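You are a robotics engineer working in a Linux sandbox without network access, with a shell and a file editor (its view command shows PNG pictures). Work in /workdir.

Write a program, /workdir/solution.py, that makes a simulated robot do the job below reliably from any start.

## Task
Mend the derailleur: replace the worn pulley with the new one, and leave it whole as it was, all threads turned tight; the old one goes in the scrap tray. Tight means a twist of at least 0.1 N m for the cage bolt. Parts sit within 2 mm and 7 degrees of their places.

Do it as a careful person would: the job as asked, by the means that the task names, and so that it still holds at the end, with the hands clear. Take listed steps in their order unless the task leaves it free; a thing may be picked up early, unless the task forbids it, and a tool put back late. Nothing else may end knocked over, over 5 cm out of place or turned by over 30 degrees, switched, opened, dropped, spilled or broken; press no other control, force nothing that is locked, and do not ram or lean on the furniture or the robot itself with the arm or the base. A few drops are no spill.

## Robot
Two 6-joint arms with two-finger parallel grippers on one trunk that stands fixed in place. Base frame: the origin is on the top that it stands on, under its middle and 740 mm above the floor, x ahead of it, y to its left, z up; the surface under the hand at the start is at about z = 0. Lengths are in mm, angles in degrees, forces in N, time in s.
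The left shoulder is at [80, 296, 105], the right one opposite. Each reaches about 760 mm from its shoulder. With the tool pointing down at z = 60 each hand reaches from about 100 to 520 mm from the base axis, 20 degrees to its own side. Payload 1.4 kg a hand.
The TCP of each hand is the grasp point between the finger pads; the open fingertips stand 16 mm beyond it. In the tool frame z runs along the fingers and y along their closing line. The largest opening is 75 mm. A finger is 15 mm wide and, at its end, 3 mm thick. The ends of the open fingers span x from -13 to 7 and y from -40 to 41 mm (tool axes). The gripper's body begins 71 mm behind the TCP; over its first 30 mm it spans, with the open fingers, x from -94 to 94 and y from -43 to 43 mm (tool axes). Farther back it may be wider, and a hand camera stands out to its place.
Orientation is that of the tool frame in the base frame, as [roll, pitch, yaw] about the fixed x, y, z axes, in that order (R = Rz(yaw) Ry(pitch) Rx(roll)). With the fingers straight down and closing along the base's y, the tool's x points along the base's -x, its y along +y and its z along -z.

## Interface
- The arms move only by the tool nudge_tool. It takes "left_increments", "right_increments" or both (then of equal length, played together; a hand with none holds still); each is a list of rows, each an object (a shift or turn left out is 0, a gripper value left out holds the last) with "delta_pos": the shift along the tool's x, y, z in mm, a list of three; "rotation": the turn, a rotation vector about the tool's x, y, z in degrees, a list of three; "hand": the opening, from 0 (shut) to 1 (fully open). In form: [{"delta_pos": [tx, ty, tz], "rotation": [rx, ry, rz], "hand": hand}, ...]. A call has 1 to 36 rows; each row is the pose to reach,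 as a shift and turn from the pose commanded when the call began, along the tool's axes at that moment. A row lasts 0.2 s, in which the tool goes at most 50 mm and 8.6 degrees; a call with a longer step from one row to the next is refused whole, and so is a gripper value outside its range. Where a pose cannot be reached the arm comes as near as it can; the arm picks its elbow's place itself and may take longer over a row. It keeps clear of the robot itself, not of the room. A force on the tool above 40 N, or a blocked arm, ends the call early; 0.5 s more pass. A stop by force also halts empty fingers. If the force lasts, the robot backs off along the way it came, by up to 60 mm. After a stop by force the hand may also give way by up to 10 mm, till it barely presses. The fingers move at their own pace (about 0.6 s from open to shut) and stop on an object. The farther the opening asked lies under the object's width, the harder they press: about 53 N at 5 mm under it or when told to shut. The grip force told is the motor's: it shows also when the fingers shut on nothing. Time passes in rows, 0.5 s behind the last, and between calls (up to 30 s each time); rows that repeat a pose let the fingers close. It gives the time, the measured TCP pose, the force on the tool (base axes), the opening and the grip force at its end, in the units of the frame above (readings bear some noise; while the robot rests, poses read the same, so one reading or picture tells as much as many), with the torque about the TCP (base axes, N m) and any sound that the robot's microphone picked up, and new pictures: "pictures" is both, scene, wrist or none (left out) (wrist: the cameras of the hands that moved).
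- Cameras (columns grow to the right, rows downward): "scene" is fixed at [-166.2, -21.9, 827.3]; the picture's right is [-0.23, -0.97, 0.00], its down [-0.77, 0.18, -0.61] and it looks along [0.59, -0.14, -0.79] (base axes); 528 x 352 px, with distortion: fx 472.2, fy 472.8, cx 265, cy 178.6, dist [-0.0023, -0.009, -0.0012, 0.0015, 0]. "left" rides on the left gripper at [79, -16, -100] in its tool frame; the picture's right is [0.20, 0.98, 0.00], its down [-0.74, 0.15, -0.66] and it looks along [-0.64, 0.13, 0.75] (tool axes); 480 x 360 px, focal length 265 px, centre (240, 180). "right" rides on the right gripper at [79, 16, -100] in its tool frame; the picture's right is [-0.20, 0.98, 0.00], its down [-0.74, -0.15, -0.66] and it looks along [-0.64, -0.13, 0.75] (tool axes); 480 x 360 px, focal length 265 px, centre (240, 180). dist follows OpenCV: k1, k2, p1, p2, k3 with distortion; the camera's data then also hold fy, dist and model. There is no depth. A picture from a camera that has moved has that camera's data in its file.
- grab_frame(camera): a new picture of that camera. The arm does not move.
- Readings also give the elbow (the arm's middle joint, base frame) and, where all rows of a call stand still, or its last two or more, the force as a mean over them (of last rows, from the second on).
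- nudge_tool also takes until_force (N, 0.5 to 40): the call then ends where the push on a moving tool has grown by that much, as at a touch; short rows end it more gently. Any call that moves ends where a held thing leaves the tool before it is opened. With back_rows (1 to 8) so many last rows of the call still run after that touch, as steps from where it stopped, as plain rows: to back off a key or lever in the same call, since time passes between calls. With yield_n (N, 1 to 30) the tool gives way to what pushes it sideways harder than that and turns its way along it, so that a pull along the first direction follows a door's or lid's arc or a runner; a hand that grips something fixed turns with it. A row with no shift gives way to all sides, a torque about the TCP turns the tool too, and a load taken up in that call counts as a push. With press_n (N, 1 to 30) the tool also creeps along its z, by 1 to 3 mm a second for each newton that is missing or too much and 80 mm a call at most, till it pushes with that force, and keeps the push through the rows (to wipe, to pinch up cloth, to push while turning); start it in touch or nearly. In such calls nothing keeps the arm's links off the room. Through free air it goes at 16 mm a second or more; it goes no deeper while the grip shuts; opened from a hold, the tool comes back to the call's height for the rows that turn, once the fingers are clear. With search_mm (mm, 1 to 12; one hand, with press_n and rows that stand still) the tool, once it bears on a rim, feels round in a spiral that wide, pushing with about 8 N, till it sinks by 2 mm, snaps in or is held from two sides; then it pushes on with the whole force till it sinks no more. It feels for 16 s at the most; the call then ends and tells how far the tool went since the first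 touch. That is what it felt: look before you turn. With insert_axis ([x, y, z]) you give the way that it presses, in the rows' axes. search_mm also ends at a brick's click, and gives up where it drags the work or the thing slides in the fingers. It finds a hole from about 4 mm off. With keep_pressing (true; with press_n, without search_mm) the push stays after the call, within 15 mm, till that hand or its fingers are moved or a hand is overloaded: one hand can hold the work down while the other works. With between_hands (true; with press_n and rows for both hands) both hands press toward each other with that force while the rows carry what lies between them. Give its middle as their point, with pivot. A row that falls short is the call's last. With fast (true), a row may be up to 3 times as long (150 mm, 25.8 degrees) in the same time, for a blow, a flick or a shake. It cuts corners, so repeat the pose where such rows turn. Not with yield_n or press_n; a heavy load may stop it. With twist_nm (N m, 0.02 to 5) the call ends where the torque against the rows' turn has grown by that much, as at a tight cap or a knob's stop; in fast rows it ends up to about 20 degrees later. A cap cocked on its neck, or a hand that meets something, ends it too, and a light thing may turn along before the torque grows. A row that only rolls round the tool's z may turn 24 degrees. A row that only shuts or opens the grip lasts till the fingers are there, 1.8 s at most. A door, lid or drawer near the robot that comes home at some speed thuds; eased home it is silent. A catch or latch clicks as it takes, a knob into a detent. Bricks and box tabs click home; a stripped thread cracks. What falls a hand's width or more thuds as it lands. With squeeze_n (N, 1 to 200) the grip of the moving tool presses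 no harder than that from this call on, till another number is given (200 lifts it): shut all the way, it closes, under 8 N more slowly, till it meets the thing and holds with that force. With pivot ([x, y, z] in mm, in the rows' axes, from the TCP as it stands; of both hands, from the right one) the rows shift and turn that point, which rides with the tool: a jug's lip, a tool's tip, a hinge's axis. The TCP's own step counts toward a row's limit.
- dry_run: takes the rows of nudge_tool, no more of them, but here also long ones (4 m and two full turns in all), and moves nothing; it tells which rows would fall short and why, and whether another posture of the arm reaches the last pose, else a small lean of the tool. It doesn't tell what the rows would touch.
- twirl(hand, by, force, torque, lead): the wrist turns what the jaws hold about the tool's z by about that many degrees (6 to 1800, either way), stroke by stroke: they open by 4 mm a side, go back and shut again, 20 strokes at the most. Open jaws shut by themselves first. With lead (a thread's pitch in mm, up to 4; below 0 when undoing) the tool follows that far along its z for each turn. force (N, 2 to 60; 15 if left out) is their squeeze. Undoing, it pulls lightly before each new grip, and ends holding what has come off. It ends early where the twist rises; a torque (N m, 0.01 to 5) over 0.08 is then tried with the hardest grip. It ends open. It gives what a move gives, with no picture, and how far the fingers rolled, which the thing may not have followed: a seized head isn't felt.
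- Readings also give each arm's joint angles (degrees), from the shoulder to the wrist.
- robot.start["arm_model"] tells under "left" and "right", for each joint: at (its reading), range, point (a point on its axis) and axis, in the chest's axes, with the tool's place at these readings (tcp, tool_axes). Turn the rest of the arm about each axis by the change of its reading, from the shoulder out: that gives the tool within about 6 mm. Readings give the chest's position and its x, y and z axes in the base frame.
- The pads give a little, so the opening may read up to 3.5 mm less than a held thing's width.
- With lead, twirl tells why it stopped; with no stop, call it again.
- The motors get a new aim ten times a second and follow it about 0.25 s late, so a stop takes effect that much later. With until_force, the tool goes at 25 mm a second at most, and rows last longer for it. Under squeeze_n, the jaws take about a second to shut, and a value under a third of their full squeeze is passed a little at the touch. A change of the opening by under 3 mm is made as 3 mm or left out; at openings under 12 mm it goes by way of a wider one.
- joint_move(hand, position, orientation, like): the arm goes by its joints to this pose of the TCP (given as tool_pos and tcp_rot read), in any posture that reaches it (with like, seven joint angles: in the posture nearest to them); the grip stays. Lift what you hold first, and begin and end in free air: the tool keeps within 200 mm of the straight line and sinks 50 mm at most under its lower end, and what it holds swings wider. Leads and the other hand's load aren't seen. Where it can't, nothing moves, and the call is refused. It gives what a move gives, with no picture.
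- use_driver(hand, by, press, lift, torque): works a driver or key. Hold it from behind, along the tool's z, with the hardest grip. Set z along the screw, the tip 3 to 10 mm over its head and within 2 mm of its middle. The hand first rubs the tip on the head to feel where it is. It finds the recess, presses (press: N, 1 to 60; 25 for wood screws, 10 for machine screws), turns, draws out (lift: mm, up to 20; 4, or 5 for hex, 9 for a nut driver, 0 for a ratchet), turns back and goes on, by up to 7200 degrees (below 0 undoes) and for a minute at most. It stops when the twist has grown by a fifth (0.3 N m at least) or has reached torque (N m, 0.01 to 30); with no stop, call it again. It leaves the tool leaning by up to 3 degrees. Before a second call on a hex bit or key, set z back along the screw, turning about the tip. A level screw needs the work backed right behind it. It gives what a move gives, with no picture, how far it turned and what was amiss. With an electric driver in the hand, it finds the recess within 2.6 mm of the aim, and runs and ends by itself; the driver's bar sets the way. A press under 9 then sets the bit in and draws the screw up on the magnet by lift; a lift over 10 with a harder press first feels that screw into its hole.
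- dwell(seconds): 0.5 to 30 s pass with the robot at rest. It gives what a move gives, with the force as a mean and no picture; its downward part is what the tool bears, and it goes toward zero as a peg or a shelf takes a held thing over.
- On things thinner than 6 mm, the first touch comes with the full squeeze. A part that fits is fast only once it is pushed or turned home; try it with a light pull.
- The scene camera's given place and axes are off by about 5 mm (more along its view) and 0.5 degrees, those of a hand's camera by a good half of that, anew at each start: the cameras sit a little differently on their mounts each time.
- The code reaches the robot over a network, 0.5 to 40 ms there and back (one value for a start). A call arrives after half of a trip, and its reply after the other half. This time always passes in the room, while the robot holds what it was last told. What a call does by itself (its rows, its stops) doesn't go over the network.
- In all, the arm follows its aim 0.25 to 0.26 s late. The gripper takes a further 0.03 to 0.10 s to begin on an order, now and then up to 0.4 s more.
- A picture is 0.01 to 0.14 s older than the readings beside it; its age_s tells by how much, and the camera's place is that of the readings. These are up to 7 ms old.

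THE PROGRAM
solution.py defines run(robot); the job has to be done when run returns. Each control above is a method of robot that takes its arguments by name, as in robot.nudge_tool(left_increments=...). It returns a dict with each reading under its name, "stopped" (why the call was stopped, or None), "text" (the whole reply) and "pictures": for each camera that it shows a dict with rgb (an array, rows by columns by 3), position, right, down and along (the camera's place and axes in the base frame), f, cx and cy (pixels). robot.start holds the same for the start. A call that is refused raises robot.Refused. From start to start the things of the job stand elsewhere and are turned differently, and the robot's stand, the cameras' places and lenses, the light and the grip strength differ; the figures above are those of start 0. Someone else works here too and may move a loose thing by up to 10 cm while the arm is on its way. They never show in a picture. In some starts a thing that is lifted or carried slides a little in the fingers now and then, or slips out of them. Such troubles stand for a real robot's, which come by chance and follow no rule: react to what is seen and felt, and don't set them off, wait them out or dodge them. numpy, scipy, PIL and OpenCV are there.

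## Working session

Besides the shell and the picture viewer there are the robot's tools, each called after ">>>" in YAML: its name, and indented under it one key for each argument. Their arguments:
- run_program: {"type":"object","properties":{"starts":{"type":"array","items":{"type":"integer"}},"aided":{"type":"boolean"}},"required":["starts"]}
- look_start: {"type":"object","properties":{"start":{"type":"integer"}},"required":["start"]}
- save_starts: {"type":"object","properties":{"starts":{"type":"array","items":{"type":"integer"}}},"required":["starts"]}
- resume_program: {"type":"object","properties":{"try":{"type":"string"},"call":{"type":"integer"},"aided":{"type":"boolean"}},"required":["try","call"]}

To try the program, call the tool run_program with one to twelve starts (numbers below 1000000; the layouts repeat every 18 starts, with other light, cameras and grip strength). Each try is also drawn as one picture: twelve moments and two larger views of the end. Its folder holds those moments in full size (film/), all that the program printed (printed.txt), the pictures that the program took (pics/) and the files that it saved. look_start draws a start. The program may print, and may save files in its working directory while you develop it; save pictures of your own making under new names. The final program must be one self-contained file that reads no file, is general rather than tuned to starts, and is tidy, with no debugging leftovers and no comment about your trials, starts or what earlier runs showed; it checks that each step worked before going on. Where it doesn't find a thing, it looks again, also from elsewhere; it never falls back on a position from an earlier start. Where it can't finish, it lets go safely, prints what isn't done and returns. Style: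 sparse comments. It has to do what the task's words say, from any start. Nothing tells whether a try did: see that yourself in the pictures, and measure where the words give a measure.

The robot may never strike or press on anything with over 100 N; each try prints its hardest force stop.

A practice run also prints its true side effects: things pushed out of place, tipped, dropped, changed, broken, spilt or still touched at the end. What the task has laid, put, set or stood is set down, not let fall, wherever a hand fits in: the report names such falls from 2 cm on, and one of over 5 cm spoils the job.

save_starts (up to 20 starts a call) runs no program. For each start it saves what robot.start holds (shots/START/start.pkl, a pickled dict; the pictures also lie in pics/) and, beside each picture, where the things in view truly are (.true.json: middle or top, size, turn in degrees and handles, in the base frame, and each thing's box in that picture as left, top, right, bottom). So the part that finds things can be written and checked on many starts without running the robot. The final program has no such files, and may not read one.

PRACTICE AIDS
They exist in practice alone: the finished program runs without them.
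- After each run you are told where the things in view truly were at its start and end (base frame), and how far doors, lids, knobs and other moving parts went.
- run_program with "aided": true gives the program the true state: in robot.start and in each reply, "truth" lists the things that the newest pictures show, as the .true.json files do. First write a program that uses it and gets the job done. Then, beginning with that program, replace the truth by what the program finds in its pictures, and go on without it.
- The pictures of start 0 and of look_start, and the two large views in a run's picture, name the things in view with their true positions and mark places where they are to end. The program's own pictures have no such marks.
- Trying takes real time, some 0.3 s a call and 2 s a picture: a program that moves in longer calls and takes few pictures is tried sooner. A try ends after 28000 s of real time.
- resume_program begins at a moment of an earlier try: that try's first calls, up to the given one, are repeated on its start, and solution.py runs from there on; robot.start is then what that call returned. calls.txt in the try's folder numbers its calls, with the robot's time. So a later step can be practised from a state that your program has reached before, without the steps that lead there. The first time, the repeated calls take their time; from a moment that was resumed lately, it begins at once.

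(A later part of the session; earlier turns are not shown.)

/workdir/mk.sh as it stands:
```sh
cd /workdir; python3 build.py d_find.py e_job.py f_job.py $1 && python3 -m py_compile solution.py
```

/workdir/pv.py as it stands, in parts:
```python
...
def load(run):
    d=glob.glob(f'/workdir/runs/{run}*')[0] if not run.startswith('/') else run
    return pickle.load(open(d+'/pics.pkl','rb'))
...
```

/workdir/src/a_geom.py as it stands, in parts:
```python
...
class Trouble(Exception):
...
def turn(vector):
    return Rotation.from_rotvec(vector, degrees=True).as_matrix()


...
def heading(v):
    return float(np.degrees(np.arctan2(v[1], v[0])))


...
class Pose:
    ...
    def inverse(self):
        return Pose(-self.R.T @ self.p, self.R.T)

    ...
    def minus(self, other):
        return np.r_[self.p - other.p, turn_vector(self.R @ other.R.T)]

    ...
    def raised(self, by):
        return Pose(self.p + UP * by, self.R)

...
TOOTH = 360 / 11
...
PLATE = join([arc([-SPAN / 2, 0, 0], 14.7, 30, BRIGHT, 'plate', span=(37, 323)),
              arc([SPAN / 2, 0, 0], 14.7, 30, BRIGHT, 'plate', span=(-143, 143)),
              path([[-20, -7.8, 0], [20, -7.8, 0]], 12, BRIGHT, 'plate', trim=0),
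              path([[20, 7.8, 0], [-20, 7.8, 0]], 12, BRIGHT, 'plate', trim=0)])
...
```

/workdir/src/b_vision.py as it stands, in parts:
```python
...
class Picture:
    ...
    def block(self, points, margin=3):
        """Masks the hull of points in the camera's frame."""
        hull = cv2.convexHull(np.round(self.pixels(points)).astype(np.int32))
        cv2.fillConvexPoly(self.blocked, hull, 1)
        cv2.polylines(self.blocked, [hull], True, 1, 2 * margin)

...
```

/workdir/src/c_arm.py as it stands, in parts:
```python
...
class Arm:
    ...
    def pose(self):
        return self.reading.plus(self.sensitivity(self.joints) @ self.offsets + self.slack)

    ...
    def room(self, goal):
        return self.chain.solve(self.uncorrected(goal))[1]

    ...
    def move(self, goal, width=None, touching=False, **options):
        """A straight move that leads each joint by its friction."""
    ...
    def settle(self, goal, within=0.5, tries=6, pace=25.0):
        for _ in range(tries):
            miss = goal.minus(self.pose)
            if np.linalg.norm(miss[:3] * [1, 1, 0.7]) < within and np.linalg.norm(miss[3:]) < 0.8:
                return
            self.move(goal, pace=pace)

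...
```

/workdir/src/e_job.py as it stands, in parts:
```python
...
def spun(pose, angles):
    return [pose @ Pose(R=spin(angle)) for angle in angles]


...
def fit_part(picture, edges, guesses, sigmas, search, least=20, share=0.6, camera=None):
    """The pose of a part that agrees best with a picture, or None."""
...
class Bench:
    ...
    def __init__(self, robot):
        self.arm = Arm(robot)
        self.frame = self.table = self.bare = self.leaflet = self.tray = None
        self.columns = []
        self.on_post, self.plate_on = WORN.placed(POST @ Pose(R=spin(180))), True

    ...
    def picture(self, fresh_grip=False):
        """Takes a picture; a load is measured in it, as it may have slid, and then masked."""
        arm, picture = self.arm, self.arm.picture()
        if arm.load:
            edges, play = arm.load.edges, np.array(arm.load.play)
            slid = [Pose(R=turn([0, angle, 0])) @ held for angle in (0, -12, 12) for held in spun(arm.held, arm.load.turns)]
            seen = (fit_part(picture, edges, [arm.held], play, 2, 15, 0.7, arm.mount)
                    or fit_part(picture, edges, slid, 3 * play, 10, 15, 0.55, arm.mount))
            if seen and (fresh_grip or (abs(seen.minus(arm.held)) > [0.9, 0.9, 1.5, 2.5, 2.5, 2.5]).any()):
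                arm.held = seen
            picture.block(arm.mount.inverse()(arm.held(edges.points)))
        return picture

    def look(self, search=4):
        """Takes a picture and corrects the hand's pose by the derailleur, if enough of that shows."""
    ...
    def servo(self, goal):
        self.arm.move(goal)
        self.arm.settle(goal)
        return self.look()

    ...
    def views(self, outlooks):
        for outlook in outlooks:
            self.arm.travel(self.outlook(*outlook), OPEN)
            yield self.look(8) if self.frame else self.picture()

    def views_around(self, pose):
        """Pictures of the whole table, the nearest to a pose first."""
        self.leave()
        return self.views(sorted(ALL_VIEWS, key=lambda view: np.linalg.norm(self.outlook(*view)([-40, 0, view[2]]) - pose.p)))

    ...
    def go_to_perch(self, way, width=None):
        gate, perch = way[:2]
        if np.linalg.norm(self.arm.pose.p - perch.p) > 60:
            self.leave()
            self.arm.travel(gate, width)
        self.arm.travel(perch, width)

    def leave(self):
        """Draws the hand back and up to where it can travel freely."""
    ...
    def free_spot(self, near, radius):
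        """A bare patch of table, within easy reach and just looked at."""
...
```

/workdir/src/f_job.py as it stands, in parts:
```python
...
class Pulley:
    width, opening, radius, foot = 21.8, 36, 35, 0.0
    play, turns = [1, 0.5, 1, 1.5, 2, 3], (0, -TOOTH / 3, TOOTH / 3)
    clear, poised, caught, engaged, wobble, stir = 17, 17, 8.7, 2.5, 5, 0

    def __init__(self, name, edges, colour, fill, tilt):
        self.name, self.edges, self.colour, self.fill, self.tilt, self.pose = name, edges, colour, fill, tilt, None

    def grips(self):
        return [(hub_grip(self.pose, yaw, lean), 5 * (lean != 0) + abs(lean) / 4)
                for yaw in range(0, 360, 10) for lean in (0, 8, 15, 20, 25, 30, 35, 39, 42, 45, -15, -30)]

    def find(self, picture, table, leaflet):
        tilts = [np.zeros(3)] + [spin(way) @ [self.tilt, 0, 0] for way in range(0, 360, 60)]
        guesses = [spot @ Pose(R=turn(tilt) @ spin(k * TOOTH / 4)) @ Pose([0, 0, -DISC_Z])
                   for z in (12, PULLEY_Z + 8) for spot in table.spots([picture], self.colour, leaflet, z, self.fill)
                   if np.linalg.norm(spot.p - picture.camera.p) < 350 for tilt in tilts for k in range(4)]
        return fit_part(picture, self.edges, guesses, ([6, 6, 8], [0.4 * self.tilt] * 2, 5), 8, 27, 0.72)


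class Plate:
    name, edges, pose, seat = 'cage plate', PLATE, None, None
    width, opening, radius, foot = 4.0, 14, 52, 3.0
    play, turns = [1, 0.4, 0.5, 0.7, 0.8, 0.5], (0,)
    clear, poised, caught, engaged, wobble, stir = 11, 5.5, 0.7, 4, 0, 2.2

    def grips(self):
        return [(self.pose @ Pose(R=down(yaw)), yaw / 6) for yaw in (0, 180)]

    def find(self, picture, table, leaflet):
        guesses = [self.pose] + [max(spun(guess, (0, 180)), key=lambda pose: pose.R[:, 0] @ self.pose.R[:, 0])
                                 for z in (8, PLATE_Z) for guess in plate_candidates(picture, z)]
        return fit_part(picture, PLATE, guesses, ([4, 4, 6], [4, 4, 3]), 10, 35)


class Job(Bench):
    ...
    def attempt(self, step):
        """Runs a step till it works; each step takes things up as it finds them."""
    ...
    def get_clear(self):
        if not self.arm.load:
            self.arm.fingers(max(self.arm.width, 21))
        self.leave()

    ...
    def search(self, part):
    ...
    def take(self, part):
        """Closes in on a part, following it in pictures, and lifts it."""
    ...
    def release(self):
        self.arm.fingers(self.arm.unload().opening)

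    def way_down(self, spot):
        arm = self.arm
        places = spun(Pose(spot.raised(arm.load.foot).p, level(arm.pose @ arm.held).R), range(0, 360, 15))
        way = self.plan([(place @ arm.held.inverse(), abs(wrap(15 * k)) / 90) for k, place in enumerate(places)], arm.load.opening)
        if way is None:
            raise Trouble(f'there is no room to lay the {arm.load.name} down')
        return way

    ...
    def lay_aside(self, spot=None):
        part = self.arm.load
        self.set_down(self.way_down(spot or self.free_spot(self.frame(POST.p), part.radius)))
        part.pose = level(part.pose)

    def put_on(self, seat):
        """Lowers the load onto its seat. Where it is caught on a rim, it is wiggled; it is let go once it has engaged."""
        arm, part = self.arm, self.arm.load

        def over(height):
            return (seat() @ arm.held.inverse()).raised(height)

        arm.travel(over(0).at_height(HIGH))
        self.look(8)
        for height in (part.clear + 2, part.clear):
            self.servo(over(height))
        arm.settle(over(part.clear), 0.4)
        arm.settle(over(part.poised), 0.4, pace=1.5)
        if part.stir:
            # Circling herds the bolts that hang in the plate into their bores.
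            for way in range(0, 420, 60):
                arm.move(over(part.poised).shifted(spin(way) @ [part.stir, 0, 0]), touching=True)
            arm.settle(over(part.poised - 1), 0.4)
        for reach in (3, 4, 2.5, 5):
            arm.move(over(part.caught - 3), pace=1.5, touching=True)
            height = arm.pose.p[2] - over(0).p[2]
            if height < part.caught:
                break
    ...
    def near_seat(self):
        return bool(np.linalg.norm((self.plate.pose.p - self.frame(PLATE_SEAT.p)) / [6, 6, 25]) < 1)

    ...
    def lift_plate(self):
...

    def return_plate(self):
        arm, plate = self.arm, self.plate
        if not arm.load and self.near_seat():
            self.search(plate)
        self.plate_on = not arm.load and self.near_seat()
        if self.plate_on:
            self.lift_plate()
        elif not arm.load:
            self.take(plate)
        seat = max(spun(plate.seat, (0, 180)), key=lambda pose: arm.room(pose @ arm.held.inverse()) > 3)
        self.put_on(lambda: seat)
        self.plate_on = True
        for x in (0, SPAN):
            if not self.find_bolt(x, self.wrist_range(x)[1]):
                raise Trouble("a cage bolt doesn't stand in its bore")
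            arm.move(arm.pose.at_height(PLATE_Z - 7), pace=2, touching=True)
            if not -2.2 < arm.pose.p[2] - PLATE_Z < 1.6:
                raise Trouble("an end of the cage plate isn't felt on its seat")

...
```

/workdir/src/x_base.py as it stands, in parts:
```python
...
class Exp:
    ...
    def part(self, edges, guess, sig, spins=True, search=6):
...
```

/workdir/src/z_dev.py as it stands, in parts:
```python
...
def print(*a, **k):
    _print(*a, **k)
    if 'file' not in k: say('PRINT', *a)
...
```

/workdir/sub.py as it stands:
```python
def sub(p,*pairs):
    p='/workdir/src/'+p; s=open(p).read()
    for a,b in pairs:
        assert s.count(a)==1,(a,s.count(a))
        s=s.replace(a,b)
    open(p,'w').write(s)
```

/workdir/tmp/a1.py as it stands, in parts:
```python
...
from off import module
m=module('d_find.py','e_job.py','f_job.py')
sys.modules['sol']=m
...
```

```bash
cd /workdir; cat > tmp/a12.py <<'EOF'
import re,glob,numpy as np
for T in sorted(glob.glob('runs/03[349]*/trace.txt')+glob.glob('runs/04*/trace.txt')):
    last=None; pic=''; none=0
    for l in open(T):
        if ' picture ' in l:
            pic=l.split()[2]; none=0
            if 'grip_and_lift' in l: last=None
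        if 'fit_part' in l and 'None' in l: none=l.split()[2:4]
        g=re.search(r'n (\d+) ([\d.]+) (\w+) in hand \[(.*?)\] axis \[(.*?)\] (\S+)',l)
        if g:
            v=np.array((g[4]+' '+g[5]+' '+g[6]).split(),float)
            if last is not None:
                d=v-last; d[5]=(d[5]+16.36)%32.73-16.36
                if (abs(d)>[.9,.9,1.2,2.2,2.2,2.5]).any() or none: print(T[5:-10],pic,g[3],g[1],g[2],d.round(1),'first fit',none)
            last=v
EOF
python3 tmp/a12.py
```

```text
033_start15 71 new 29 0.72 [ 1.3  0.5 -0.7  0.3 -2.2  4.9] first fit ['28', '0.72']
033_start2 49 worn 26 0.96 [-0.6 -0.1  0.6  0.5  0.5 -4.9] first fit ['19', '0.7']
033_start2 74 new 40 1.0 [  1.2  -0.1   0.3  -0.8   0.3 -12.9] first fit ['16', '0.37']
034_start2 49 worn 29 1.0 [ 1.1 -0.1 -1.2 -6.2 -0.4 -8. ] first fit ['6', '0.18']
043_start45 49 worn 26 0.9 [ 1.1  0.  -0.5  0.4  0.3 -5.1] first fit ['18', '0.62']
044_start69 75 plate 29 0.83 [-0.6  0.6 -2.3  8.7  1.  -1.6] first fit ['19', '0.66']
044_start69 80 plate 33 0.82 [ 0.1 -0.8 -0.9  7.9 -1.2  0.6] first fit ['21', '0.58']
044_start69 81 plate 39 1.0 [-1.3  0.1  0.7  1.6 -0.3  0.5] first fit 0
```

```bash
cd /workdir; python3 - <<'EOF'
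from sub import sub
sub('e_job.py',
('''            edges, play = arm.load.edges, np.array(arm.load.play)
            slid = [Pose(R=turn([0, angle, 0])) @ held for angle in (0, -12, 12) for held in spun(arm.held, arm.load.turns)]
            seen = (fit_part(picture, edges, [arm.held], play, 2, 15, 0.7, arm.mount)
                    or fit_part(picture, edges, slid, 3 * play, 10, 15, 0.55, arm.mount))
            if seen and (fresh_grip or (abs(seen.minus(arm.held)) > [0.9, 0.9, 1.5, 2.5, 2.5, 2.5]).any()):
                arm.held = seen
            picture.block(arm.mount.inverse()(arm.held(edges.points)))
''','''            seen = arm.load.in_hand(picture, arm.held, arm.mount)
            moved = seen is None or (abs(seen.minus(arm.held)) > [0.9, 0.9, 1.5, 2.5, 2.5, 2.5]).any()
            self.slid = not fresh_grip and (self.slid or moved)
            if seen and (fresh_grip or moved):
                arm.held = seen
            picture.block(arm.mount.inverse()(arm.held(arm.load.edges.points)))
'''),
("        self.columns = []\n","        self.columns, self.slid = [], False\n"),
('''        """Pictures of the whole table, the nearest to a pose first."""
        self.leave()
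        return self.views(sorted(''','''        """Pictures from over a pose, then of the whole table, the nearest first."""
        self.leave()
        away = (pose.p - self.arm.chain.foot)[:2]
        over = heading(away), np.clip(np.linalg.norm(away), 200, 330), 135
        return self.views([over] + sorted('''))
sub('f_job.py',
('''    play, turns = [1, 0.5, 1, 1.5, 2, 3], (0, -TOOTH / 3, TOOTH / 3)
''','''    turns = 0, -TOOTH / 3, TOOTH / 3
'''),
('''

class Plate:''','''
    def in_hand(self, picture, held, mount):
        play = np.array([1, 0.5, 1, 1.5, 2, 3])
        slid = [Pose(R=turn([0, angle, 0])) @ pose for angle in (0, -12, 12) for pose in spun(held, self.turns)]
        return (fit_part(picture, self.edges, [held], play, 2, 15, 0.7, mount)
                or fit_part(picture, self.edges, slid, 3 * play, 10, 15, 0.55, mount))


class Plate:'''),
('''    play, turns = [1, 0.4, 0.5, 0.7, 0.8, 0.5], (0,)
''',''),
('''([4, 4, 6], [4, 4, 3]), 10, 35)
''','''([4, 4, 6], [4, 4, 3]), 10, 30)

    def in_hand(self, picture, held, mount):
        return fit_part(picture, PLATE, [held], [1, 0.4, 0.5, 0.7, 0.8, 0.5], 2, 12, 0.45, mount)
'''),
('''        for height in (part.clear + 2, part.clear):
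            self.servo(over(height))
        arm.settle(over(part.clear), 0.4)
''','''        for height in (part.clear + 2, part.clear):
            if self.slid and part is self.plate:
                raise Trouble('the cage plate has slid in the fingers')
            self.servo(over(height))
        arm.settle(over(part.clear), 0.4)
'''),
('''        if not arm.load and self.near_seat():
            self.search(plate)
        self.plate_on = not arm.load and self.near_seat()
        if self.plate_on:
            self.lift_plate()
        elif not arm.load:
            self.take(plate)
''','''        if arm.load:
            self.lay_aside()
        elif self.near_seat() and not self.plate_on:
            self.search(plate)
            self.plate_on = self.near_seat()
        if self.plate_on:
            self.lift_plate()
        else:
            self.take(plate)
'''))
EOF
grep -n "slid" src/*_job.py; for s in 54 55 57 63 64; do echo "## $s"; sed -n '/===== 9 /,/===== end/p' runs/044_start$s/trace.txt | awk '/twist<peak/{for(i=1;i<=NF;i++) if($i=="Mz") printf "%s/%s ", $(i+1)*100, $(i+3); next} /fingers<grip_head/{for(i=1;i<=NF;i++) if($i=="w") printf "<%s g%s> ", $(i+1),$(i+3); next} /roll<screw_to/{for(i=1;i<=NF;i++) if($i=="Mz") printf "ROLL(%s/%s %s %s) ", $(i+1)*100, $(i+3), $(i+9), $(i+13); next} /truth cage bolt/{printf "[yaw %s] ", $(NF-1)} /PRINT/{print $0} /gauge/{printf "(h %s)\n ", $NF}' | sed 's/<1[56]\.[0-9] g[0-9.]*> //g'; done
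```

```text
src/e_job.py:37:        self.columns, self.slid = [], False
src/e_job.py:51:        """Takes a picture; a load is measured in it, as it may have slid, and then masked."""
src/e_job.py:56:            self.slid = not fresh_grip and (self.slid or moved)
src/f_job.py:38:        slid = [Pose(R=turn([0, angle, 0])) @ pose for angle in (0, -12, 12) for pose in spun(held, self.turns)]
src/f_job.py:40:                or fit_part(picture, self.edges, slid, 3 * play, 10, 15, 0.55, mount))
src/f_job.py:214:            if self.slid and part is self.plate:
src/f_job.py:215:                raise Trouble('the cage plate has slid in the fingers')
## 54
(h 1.02)
 <7.5 g14.8> <7.1 g12.5> <6.5 g52.2> ROLL(2/6.1  ) 3/6.1 1/6.1 4/6.1 2/6.1 2/6.1 1/6.1 3/6.1 7/6.1 [yaw -77.0] (h 0.68)
 <6.8 g12.0> <6.1 g53.1> ROLL(2/6.1  ) 4/6.1 5/6.1 6/6.1 -2/6.1 0/6.1 1/6.1 1/6.1 0/6.1 [yaw 103.0] (h 0.28)
 <6.1 g40.0> <6.1 g53.0> ROLL(3/6.1  ) 2/6.1 8/6.1 4/6.1 3/6.1 4/6.1 1/6.1 1/6.1 5/6.1 [yaw -77.0] (h -0.04)
 <6.1 g36.2> <6.1 g53.4> ROLL(-4/6.1 7 torque) 4/6.1 6/6.1 12/6.1 8/6.1 13/6.1 7/6.1 10/6.1 13/6.1 12/6.1 12/6.1 13/6.1 16/6.1 18/6.1 18/6.5 16/6.5 20/6.5 16/6.5 16/6.8 11/6.5 13/6.8 [yaw -137.0] (h -0.05)
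 PRINT A cage bolt holds a twist of 0.17 N m.
(h 1.32)
 <6.5 g18.9> <6.1 g53.0> ROLL(-4/6.1  ) -1/6.1 0/6.1 2/6.1 3/6.1 2/6.1 4/6.1 2/6.1 4/6.1 [yaw 91.0] (h 0.93)
 <6.1 g36.5> <6.1 g52.9> ROLL(4/6.1  ) 2/6.1 2/6.1 -2/6.1 2/6.1 1/6.1 1/6.1 8/6.1 3/6.1 [yaw -89.0] (h 0.64)
 <6.5 g13.2> <6.1 g53.0> ROLL(-1/6.1  ) 1/6.1 3/6.1 -1/6.1 3/6.1 -3/6.1 2/6.1 3/6.1 4/6.1 [yaw 91.0] (h 0.22)
 <7.1 g13.5> <6.1 g52.2> ROLL(0/6.1  ) 3/6.1 -3/6.1 1/6.1 5/6.1 4/6.1 3/6.1 4/6.1 0/6.1 [yaw -89.0] (h -0.11)
 <7.1 g11.1> <6.1 g52.9> ROLL(-2/6.1 10 torque) 9/6.1 7/6.1 8/6.1 11/6.1 12/6.1 12/6.1 13/6.1 11/6.1 13/6.1 17/6.1 13/6.5 13/6.5 18/6.1 19/6.5 17/6.5 18/6.5 [yaw -171.0] (h -0.16)
 PRINT A cage bolt holds a twist of 0.17 N m.
PRINT ran through
## 55
(h 1.44)
 ROLL(1/12.3  ) [yaw 147.0] (h 0.92)
 <6.9 g37.7> <6.7 g52.3> ROLL(2/6.0  ) 2/6.0 1/6.0 4/6.0 4/6.0 2/6.0 7/6.0 0/6.0 6/6.0 [yaw -17.0] (h 0.54)
 <6.7 g11.0> <6.0 g52.1> ROLL(-1/6.0  ) 4/6.0 2/6.0 2/6.0 9/6.0 4/6.0 1/6.0 4/6.0 3/6.0 [yaw 162.0] (h 0.17)
 <6.3 g36.7> <6.0 g52.8> ROLL(1/6.0  ) 5/6.0 1/6.0 2/6.0 0/6.0 0/6.0 4/6.0 3/6.0 4/6.0 [yaw -17.0] (h -0.14)
 <6.7 g13.2> <6.0 g51.6> ROLL(-5/6.0 5 torque) 7/6.0 5/6.0 6/6.0 5/6.0 8/6.0 10/6.0 7/6.0 11/6.0 8/6.0 12/6.2 13/6.2 13/6.2 13/6.2 16/6.2 19/6.2 20/6.3 17/6.4 [yaw -63.0] (h 0.06)
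 PRINT A cage bolt holds a twist of 0.18 N m.
(h 1.1)
 <7.2 g9.9> <7.4 g14.3> <6.8 g10.2> <6.0 g51.9> ROLL(-2/6.0  ) -1/6.0 4/6.0 5/6.0 5/6.0 2/6.0 1/6.0 2/6.0 4/6.0 [yaw 151.0] (h 0.88)
 <6.8 g11.4> <6.0 g52.1> ROLL(2/6.0  ) 2/6.0 1/6.0 5/6.0 -1/6.0 -1/6.0 4/6.0 0/6.0 2/6.0 [yaw -29.0] (h 0.58)
 <6.7 g12.6> <6.0 g52.1> ROLL(3/6.0  ) 2/6.0 1/6.0 3/6.0 -1/6.0 7/6.0 -1/6.0 4/6.0 5/6.0 [yaw 151.0] (h 0.19)
 <6.6 g13.1> <6.0 g51.4> ROLL(0/6.0  ) 4/6.0 3/6.0 3/6.0 1/6.0 4/6.0 2/6.0 4/6.0 2/6.0 [yaw -29.0] (h -0.09)
 <6.7 g12.5> <6.0 g52.0> ROLL(-3/6.0 14 torque) 2/6.0 7/6.0 5/6.0 5/6.0 5/6.0 13/6.0 10/6.0 12/6.2 13/6.2 13/6.2 11/6.2 13/6.2 19/6.3 14/6.3 18/6.4 10/6.5 14/6.5 9/6.6 [yaw -148.0] (h -0.25)
 PRINT A cage bolt holds a twist of 0.14 N m.
PRINT ran through
## 57
(h 1.14)
 <6.5 g12.9> <6.0 g56.1> ROLL(1/6.0  ) -4/6.0 4/6.0 5/6.0 -1/6.0 6/6.0 2/6.0 0/6.0 5/6.0 [yaw -94.0] (h 0.74)
 <6.8 g13.5> <6.0 g56.0> ROLL(0/6.0  ) 3/6.0 -2/6.0 3/6.0 3/6.0 0/6.0 4/6.0 0/6.0 3/6.0 [yaw 86.0] (h 0.36)
 <6.0 g45.0> <6.0 g55.9> ROLL(4/6.0  ) 8/6.0 5/6.0 2/6.0 7/6.0 6/6.0 7/6.0 7/6.0 7/6.0 [yaw -93.0] (h 0.05)
 <6.5 g14.1> <6.0 g56.0> ROLL(-5/6.0 3 torque) 8/6.0 1/6.0 13/6.0 8/6.0 10/6.0 12/6.0 9/6.0 12/6.2 18/6.2 15/6.2 17/6.2 20/6.2 16/6.2 20/6.5 15/6.5 16/6.5 12/6.5 13/6.5 [yaw -113.0] (h 0.0)
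 PRINT A cage bolt holds a twist of 0.15 N m.
(h 1.34)
 <7.0 g44.9> <6.8 g55.9> ROLL(2/6.8  ) 4/6.8 2/6.8 0/6.8 2/6.0 2/6.0 0/6.0 3/6.0 1/6.0 [yaw -102.0] (h 0.95)
 <6.5 g13.5> <6.0 g55.9> ROLL(3/6.0  ) 3/6.0 4/6.0 2/6.0 4/6.0 6/6.0 3/6.0 2/6.0 3/6.0 [yaw 77.0] (h 0.56)
 <6.8 g14.0> <6.0 g56.0> ROLL(-4/6.0 21 torque) 3/6.0 7/6.0 7/6.0 12/6.0 8/6.0 11/6.0 9/6.0 13/6.2 10/6.2 16/6.2 11/6.2 17/6.2 18/6.2 20/6.2 14/6.5 19/6.5 14/6.5 14/6.5 12/6.5 16/6.8 [yaw -95.0] (h 0.16)
 PRINT A cage bolt holds a twist of 0.16 N m.
PRINT ran through
## 63
(h 0.99)
 <7.3 g14.7> <7.6 g14.9> <6.9 g10.0> <5.9 g52.0> ROLL(-1/5.9  ) 1/5.9 -1/5.9 4/5.9 2/5.9 3/5.9 3/5.9 -4/5.9 -2/5.9 [yaw -155.0] (h 0.56)
 <7.3 g14.9> <6.6 g13.1> <5.9 g52.1> ROLL(4/5.9  ) 6/5.9 3/5.9 7/5.9 4/5.9 3/5.9 5/5.9 3/5.9 3/5.9 4/5.9 4/5.9 5/5.9 0/5.9 2/5.9 -1/5.9 5/5.9 0/5.9 4/5.9 -2/5.9 3/5.9 4/5.9 4/5.9 1/5.9 1/5.9 1/5.9 1/5.9 2/5.9 6/5.9 2/5.9 -1/5.9 5/5.9 [yaw -19.0] (h 0.05)
 <6.9 g11.3> <5.9 g51.9> ROLL(-2/5.9 16 torque) 0/5.9 6/5.9 8/5.9 12/5.9 9/5.9 10/5.9 10/6.3 11/6.3 13/6.3 12/6.3 16/6.3 16/6.3 15/6.3 16/6.3 10/6.3 17/6.3 19/6.3 15/6.6 14/6.6 [yaw -159.0] (h -0.12)
 PRINT A cage bolt holds a twist of 0.17 N m.
(h 0.75)
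 <7.3 g16.7> <6.6 g15.6> <5.9 g52.0> ROLL(2/5.9  ) 4/5.9 2/5.9 3/5.9 -2/5.9 2/5.9 6/5.9 1/5.9 2/5.9 [yaw -166.0] (h 0.37)
 <12.5 g11.0> <6.9 g11.7> <6.3 g51.6> ROLL(4/5.9  ) 2/5.9 0/5.9 -1/5.9 2/5.9 6/5.9 0/5.9 5/5.9 1/5.9 [yaw 13.0] (h -0.01)
 <6.6 g14.0> <5.9 g52.2> ROLL(4/5.9  ) 5/5.9 4/5.9 6/5.9 9/5.9 6/5.9 6/5.9 9/5.9 9/5.9 11/6.3 7/6.3 12/6.3 14/6.3 17/6.3 13/6.3 15/6.3 16/6.3 16/6.3 18/6.3 14/6.6 13/6.6 12/6.6 12/6.6 [yaw -177.0] (h -0.23)
 PRINT A cage bolt holds a twist of 0.15 N m.
PRINT ran through
## 64
(h 1.37)
 <6.7 g13.1> <6.2 g59.6> ROLL(4/6.2  ) 8/6.2 1/6.2 1/6.2 2/6.2 2/6.2 2/6.2 2/6.2 3/6.2 [yaw 144.0] (h 1.02)
 <7.0 g17.0> <6.2 g59.7> ROLL(3/6.2  ) 4/6.2 -2/6.2 9/6.2 -2/6.2 -2/6.2 0/6.2 4/6.2 3/6.2 [yaw -35.0] (h 0.53)
 <6.7 g16.2> <6.2 g59.6> ROLL(0/5.9 17 torque) 8/5.9 7/5.9 11/5.9 6/6.2 11/6.2 9/6.2 9/6.2 6/6.2 20/6.2 16/6.2 9/6.2 14/6.2 15/6.2 17/6.2 20/6.2 12/6.2 23/6.2 16/6.4 14/6.4 14/6.4 19/6.7 19/6.7 15/6.7 10/6.7 9/6.7 [yaw -174.0] (h 0.21)
 PRINT A cage bolt holds a twist of 0.17 N m.
(h 1.37)
 <7.3 g18.3> <7.3 g16.7> <6.7 g13.1> <5.9 g60.2> ROLL(4/5.9  ) 4/5.9 2/5.9 0/5.9 4/5.9 2/5.9 1/5.9 1/5.9 3/6.2 [yaw 132.0] (h 1.09)
 <6.7 g11.8> <6.2 g59.7> ROLL(3/5.9  ) 2/5.9 4/5.9 5/5.9 5/5.9 2/5.9 -1/5.9 5/5.9 3/5.9 [yaw -47.0] (h 0.6)
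 <6.2 g45.1> <5.9 g59.5> ROLL(0/5.9  ) 4/5.9 3/5.9 3/5.9 0/5.9 -5/5.9 3/5.9 2/5.9 -1/5.9 [yaw 133.0] (h 0.18)
 <6.7 g15.2> <6.2 g60.2> ROLL(3/6.2  ) 5/6.2 4/6.2 2/6.2 4/6.2 2/6.2 5/6.2 7/6.2 5/6.2 [yaw -48.0] (h -0.06)
 <6.7 g12.0> <6.2 g60.0> ROLL(-1/5.9 9 torque) 2/5.9 1/5.9 10/6.2 8/6.2 10/6.2 10/6.2 13/6.2 12/6.2 12/6.2 9/6.2 17/6.2 19/6.2 19/6.2 19/6.2 [yaw -118.0] (h -0.21)
 PRINT A cage bolt holds a twist of 0.17 N m.
PRINT ran through
```

```bash
cd /workdir; python3 - <<'EOF'
from sub import sub
sub('f_job.py',
('''            if self.slid and part is self.plate:
                raise Trouble('the cage plate has slid in the fingers')
''',''),
('''        seat = max(spun(plate.seat, (0, 180)), key=lambda pose: arm.room(pose @ arm.held.inverse()) > 3)
        self.put_on(lambda: seat)
''','''        self.put_on(self.plate_seat)
'''),
('''    def return_plate(self):
''','''    def plate_seat(self):
        if self.slid:
            raise Trouble('the cage plate has slid in the fingers')
        return max(spun(self.plate.seat, (0, 180)), key=lambda pose: self.arm.room(pose @ self.arm.held.inverse()) > 3)

    def return_plate(self):
'''))
EOF
sh mk.sh z_dev.py; cat > config.py <<'EOF'
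states=['044_start69/step6.pkl']; last=6
def cycle(job,g):
    job.slid=False
    def tell(k,ok):
        job.leave(); job.look()
        g['print']('cycle',k,ok,[(t['centre'][2],t['tilt'],t['yaw']) for t in g['STATE']['truth'] if t['name'] in('cage bolt','cage plate')])
    ok=job.attempt(job.return_plate); tell('plain',ok)
    ok=job.attempt(job.return_plate); tell('relift',ok)
    job.plate_on=False
    ok=job.attempt(job.return_plate); tell('search on seat',ok)
    job.lift_plate(); job.leave()
    ok=job.attempt(job.return_plate); tell('from hand',ok)
    # a drop from 25 mm over the table
    job.lift_plate(); way=job.way_down(job.free_spot(job.frame(g['POST'].p),52)); job.go_to_perch(way); job.arm.move(way[-1].raised(35)); job.release(); job.plate.pose=job.plate.pose; job.get_clear()
    job.look(); tell('dropped',0)
    ok=job.attempt(job.return_plate); tell('after drop',ok)
instead={6:cycle}
EOF
```

```text
(no output)
```

>>> resume_program:
  try: "044_start69"
  call: 440
  aided: true

```text
start 69: the program ran to its end; ended at 1112 s after 489 calls; force stops 0; side effects: none; picture: runs/045_start69/film.png
truly, at the start (base frame, mm): guide pulley middle [377.0, -238.0, 67.0], turned -45.0 degrees; new pulley middle [618.0, -342.0, 17.0], turned 154.0 degrees; cage plate middle [402.0, -263.0, 80.0], turned -45.0 degrees; cage bolt middle [376.0, -238.0, 75.0], turned -45.0 degrees; cage bolt middle [427.0, -288.0, 75.0], turned -45.0 degrees; worn pulley middle [427.0, -289.0, 67.0], turned -45.0 degrees; scrap tray top [260.0, -65.0, 4.0], turned -45.0 degrees; derailleur parts board middle [629.0, -331.0, 26.0], turned -41.0 degrees; scrap tray middle [260.0, -65.0, 13.0], turned -45.0 degrees; hex driver middle [709.0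, -347.0, 84.0], turned -41.0 degrees; derailleur leaflet middle [600.0, 29.0, 133.0], turned -52.0 degrees
truly, at the end (base frame, mm): guide pulley middle [376.0, -238.0, 67.0], turned -46.0 degrees; new pulley middle [426.0, -288.0, 67.0], turned 168.0 degrees; cage plate middle [402.0, -263.0, 80.0], turned -45.0 degrees; cage bolt middle [376.0, -238.0, 79.0], turned -122.0 degrees; cage bolt middle [427.0, -288.0, 79.0], turned -85.0 degrees; worn pulley middle [266.0, -66.0, 9.0], turned 15.0 degrees; scrap tray top [260.0, -65.0, 4.0], turned -45.0 degrees; scrap tray middle [260.0, -65.0, 13.0], turned -45.0 degrees; derailleur parts board middle [629.0, -331.0, 26.0], turned -41.0 degrees; derailleur leaflet middle [600.0, 29.0, 133.0], turned -52.0 degrees; hex driver middle [709.0, -347.0, 84.0], turned -41.0 degrees
cycle plain True [(80.0, 0, -45.0), (79.0, 0, -119.0), (79.0, 0, -84.0)]
cycle relift True [(80.0, 0, -45.0), (79.0, 0, -120.0), (79.0, 0, -84.0)]
cycle search on seat True [(80.0, 0, -46.0), (79.0, 0, -125.0), (79.0, 0, -84.0)]
cycle from hand True [(80.0, 0, -45.0), (79.0, 0, -125.0), (79.0, 0, -85.0)]
cycle dropped 0 [(7.0, 0, -16.0), (7.0, 0, -93.0), (6.0, 40, -47.0)]
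cycle after drop True [(80.0, 0, -45.0), (79.0, 0, -122.0), (79.0, 0, -85.0)]
ran through
```

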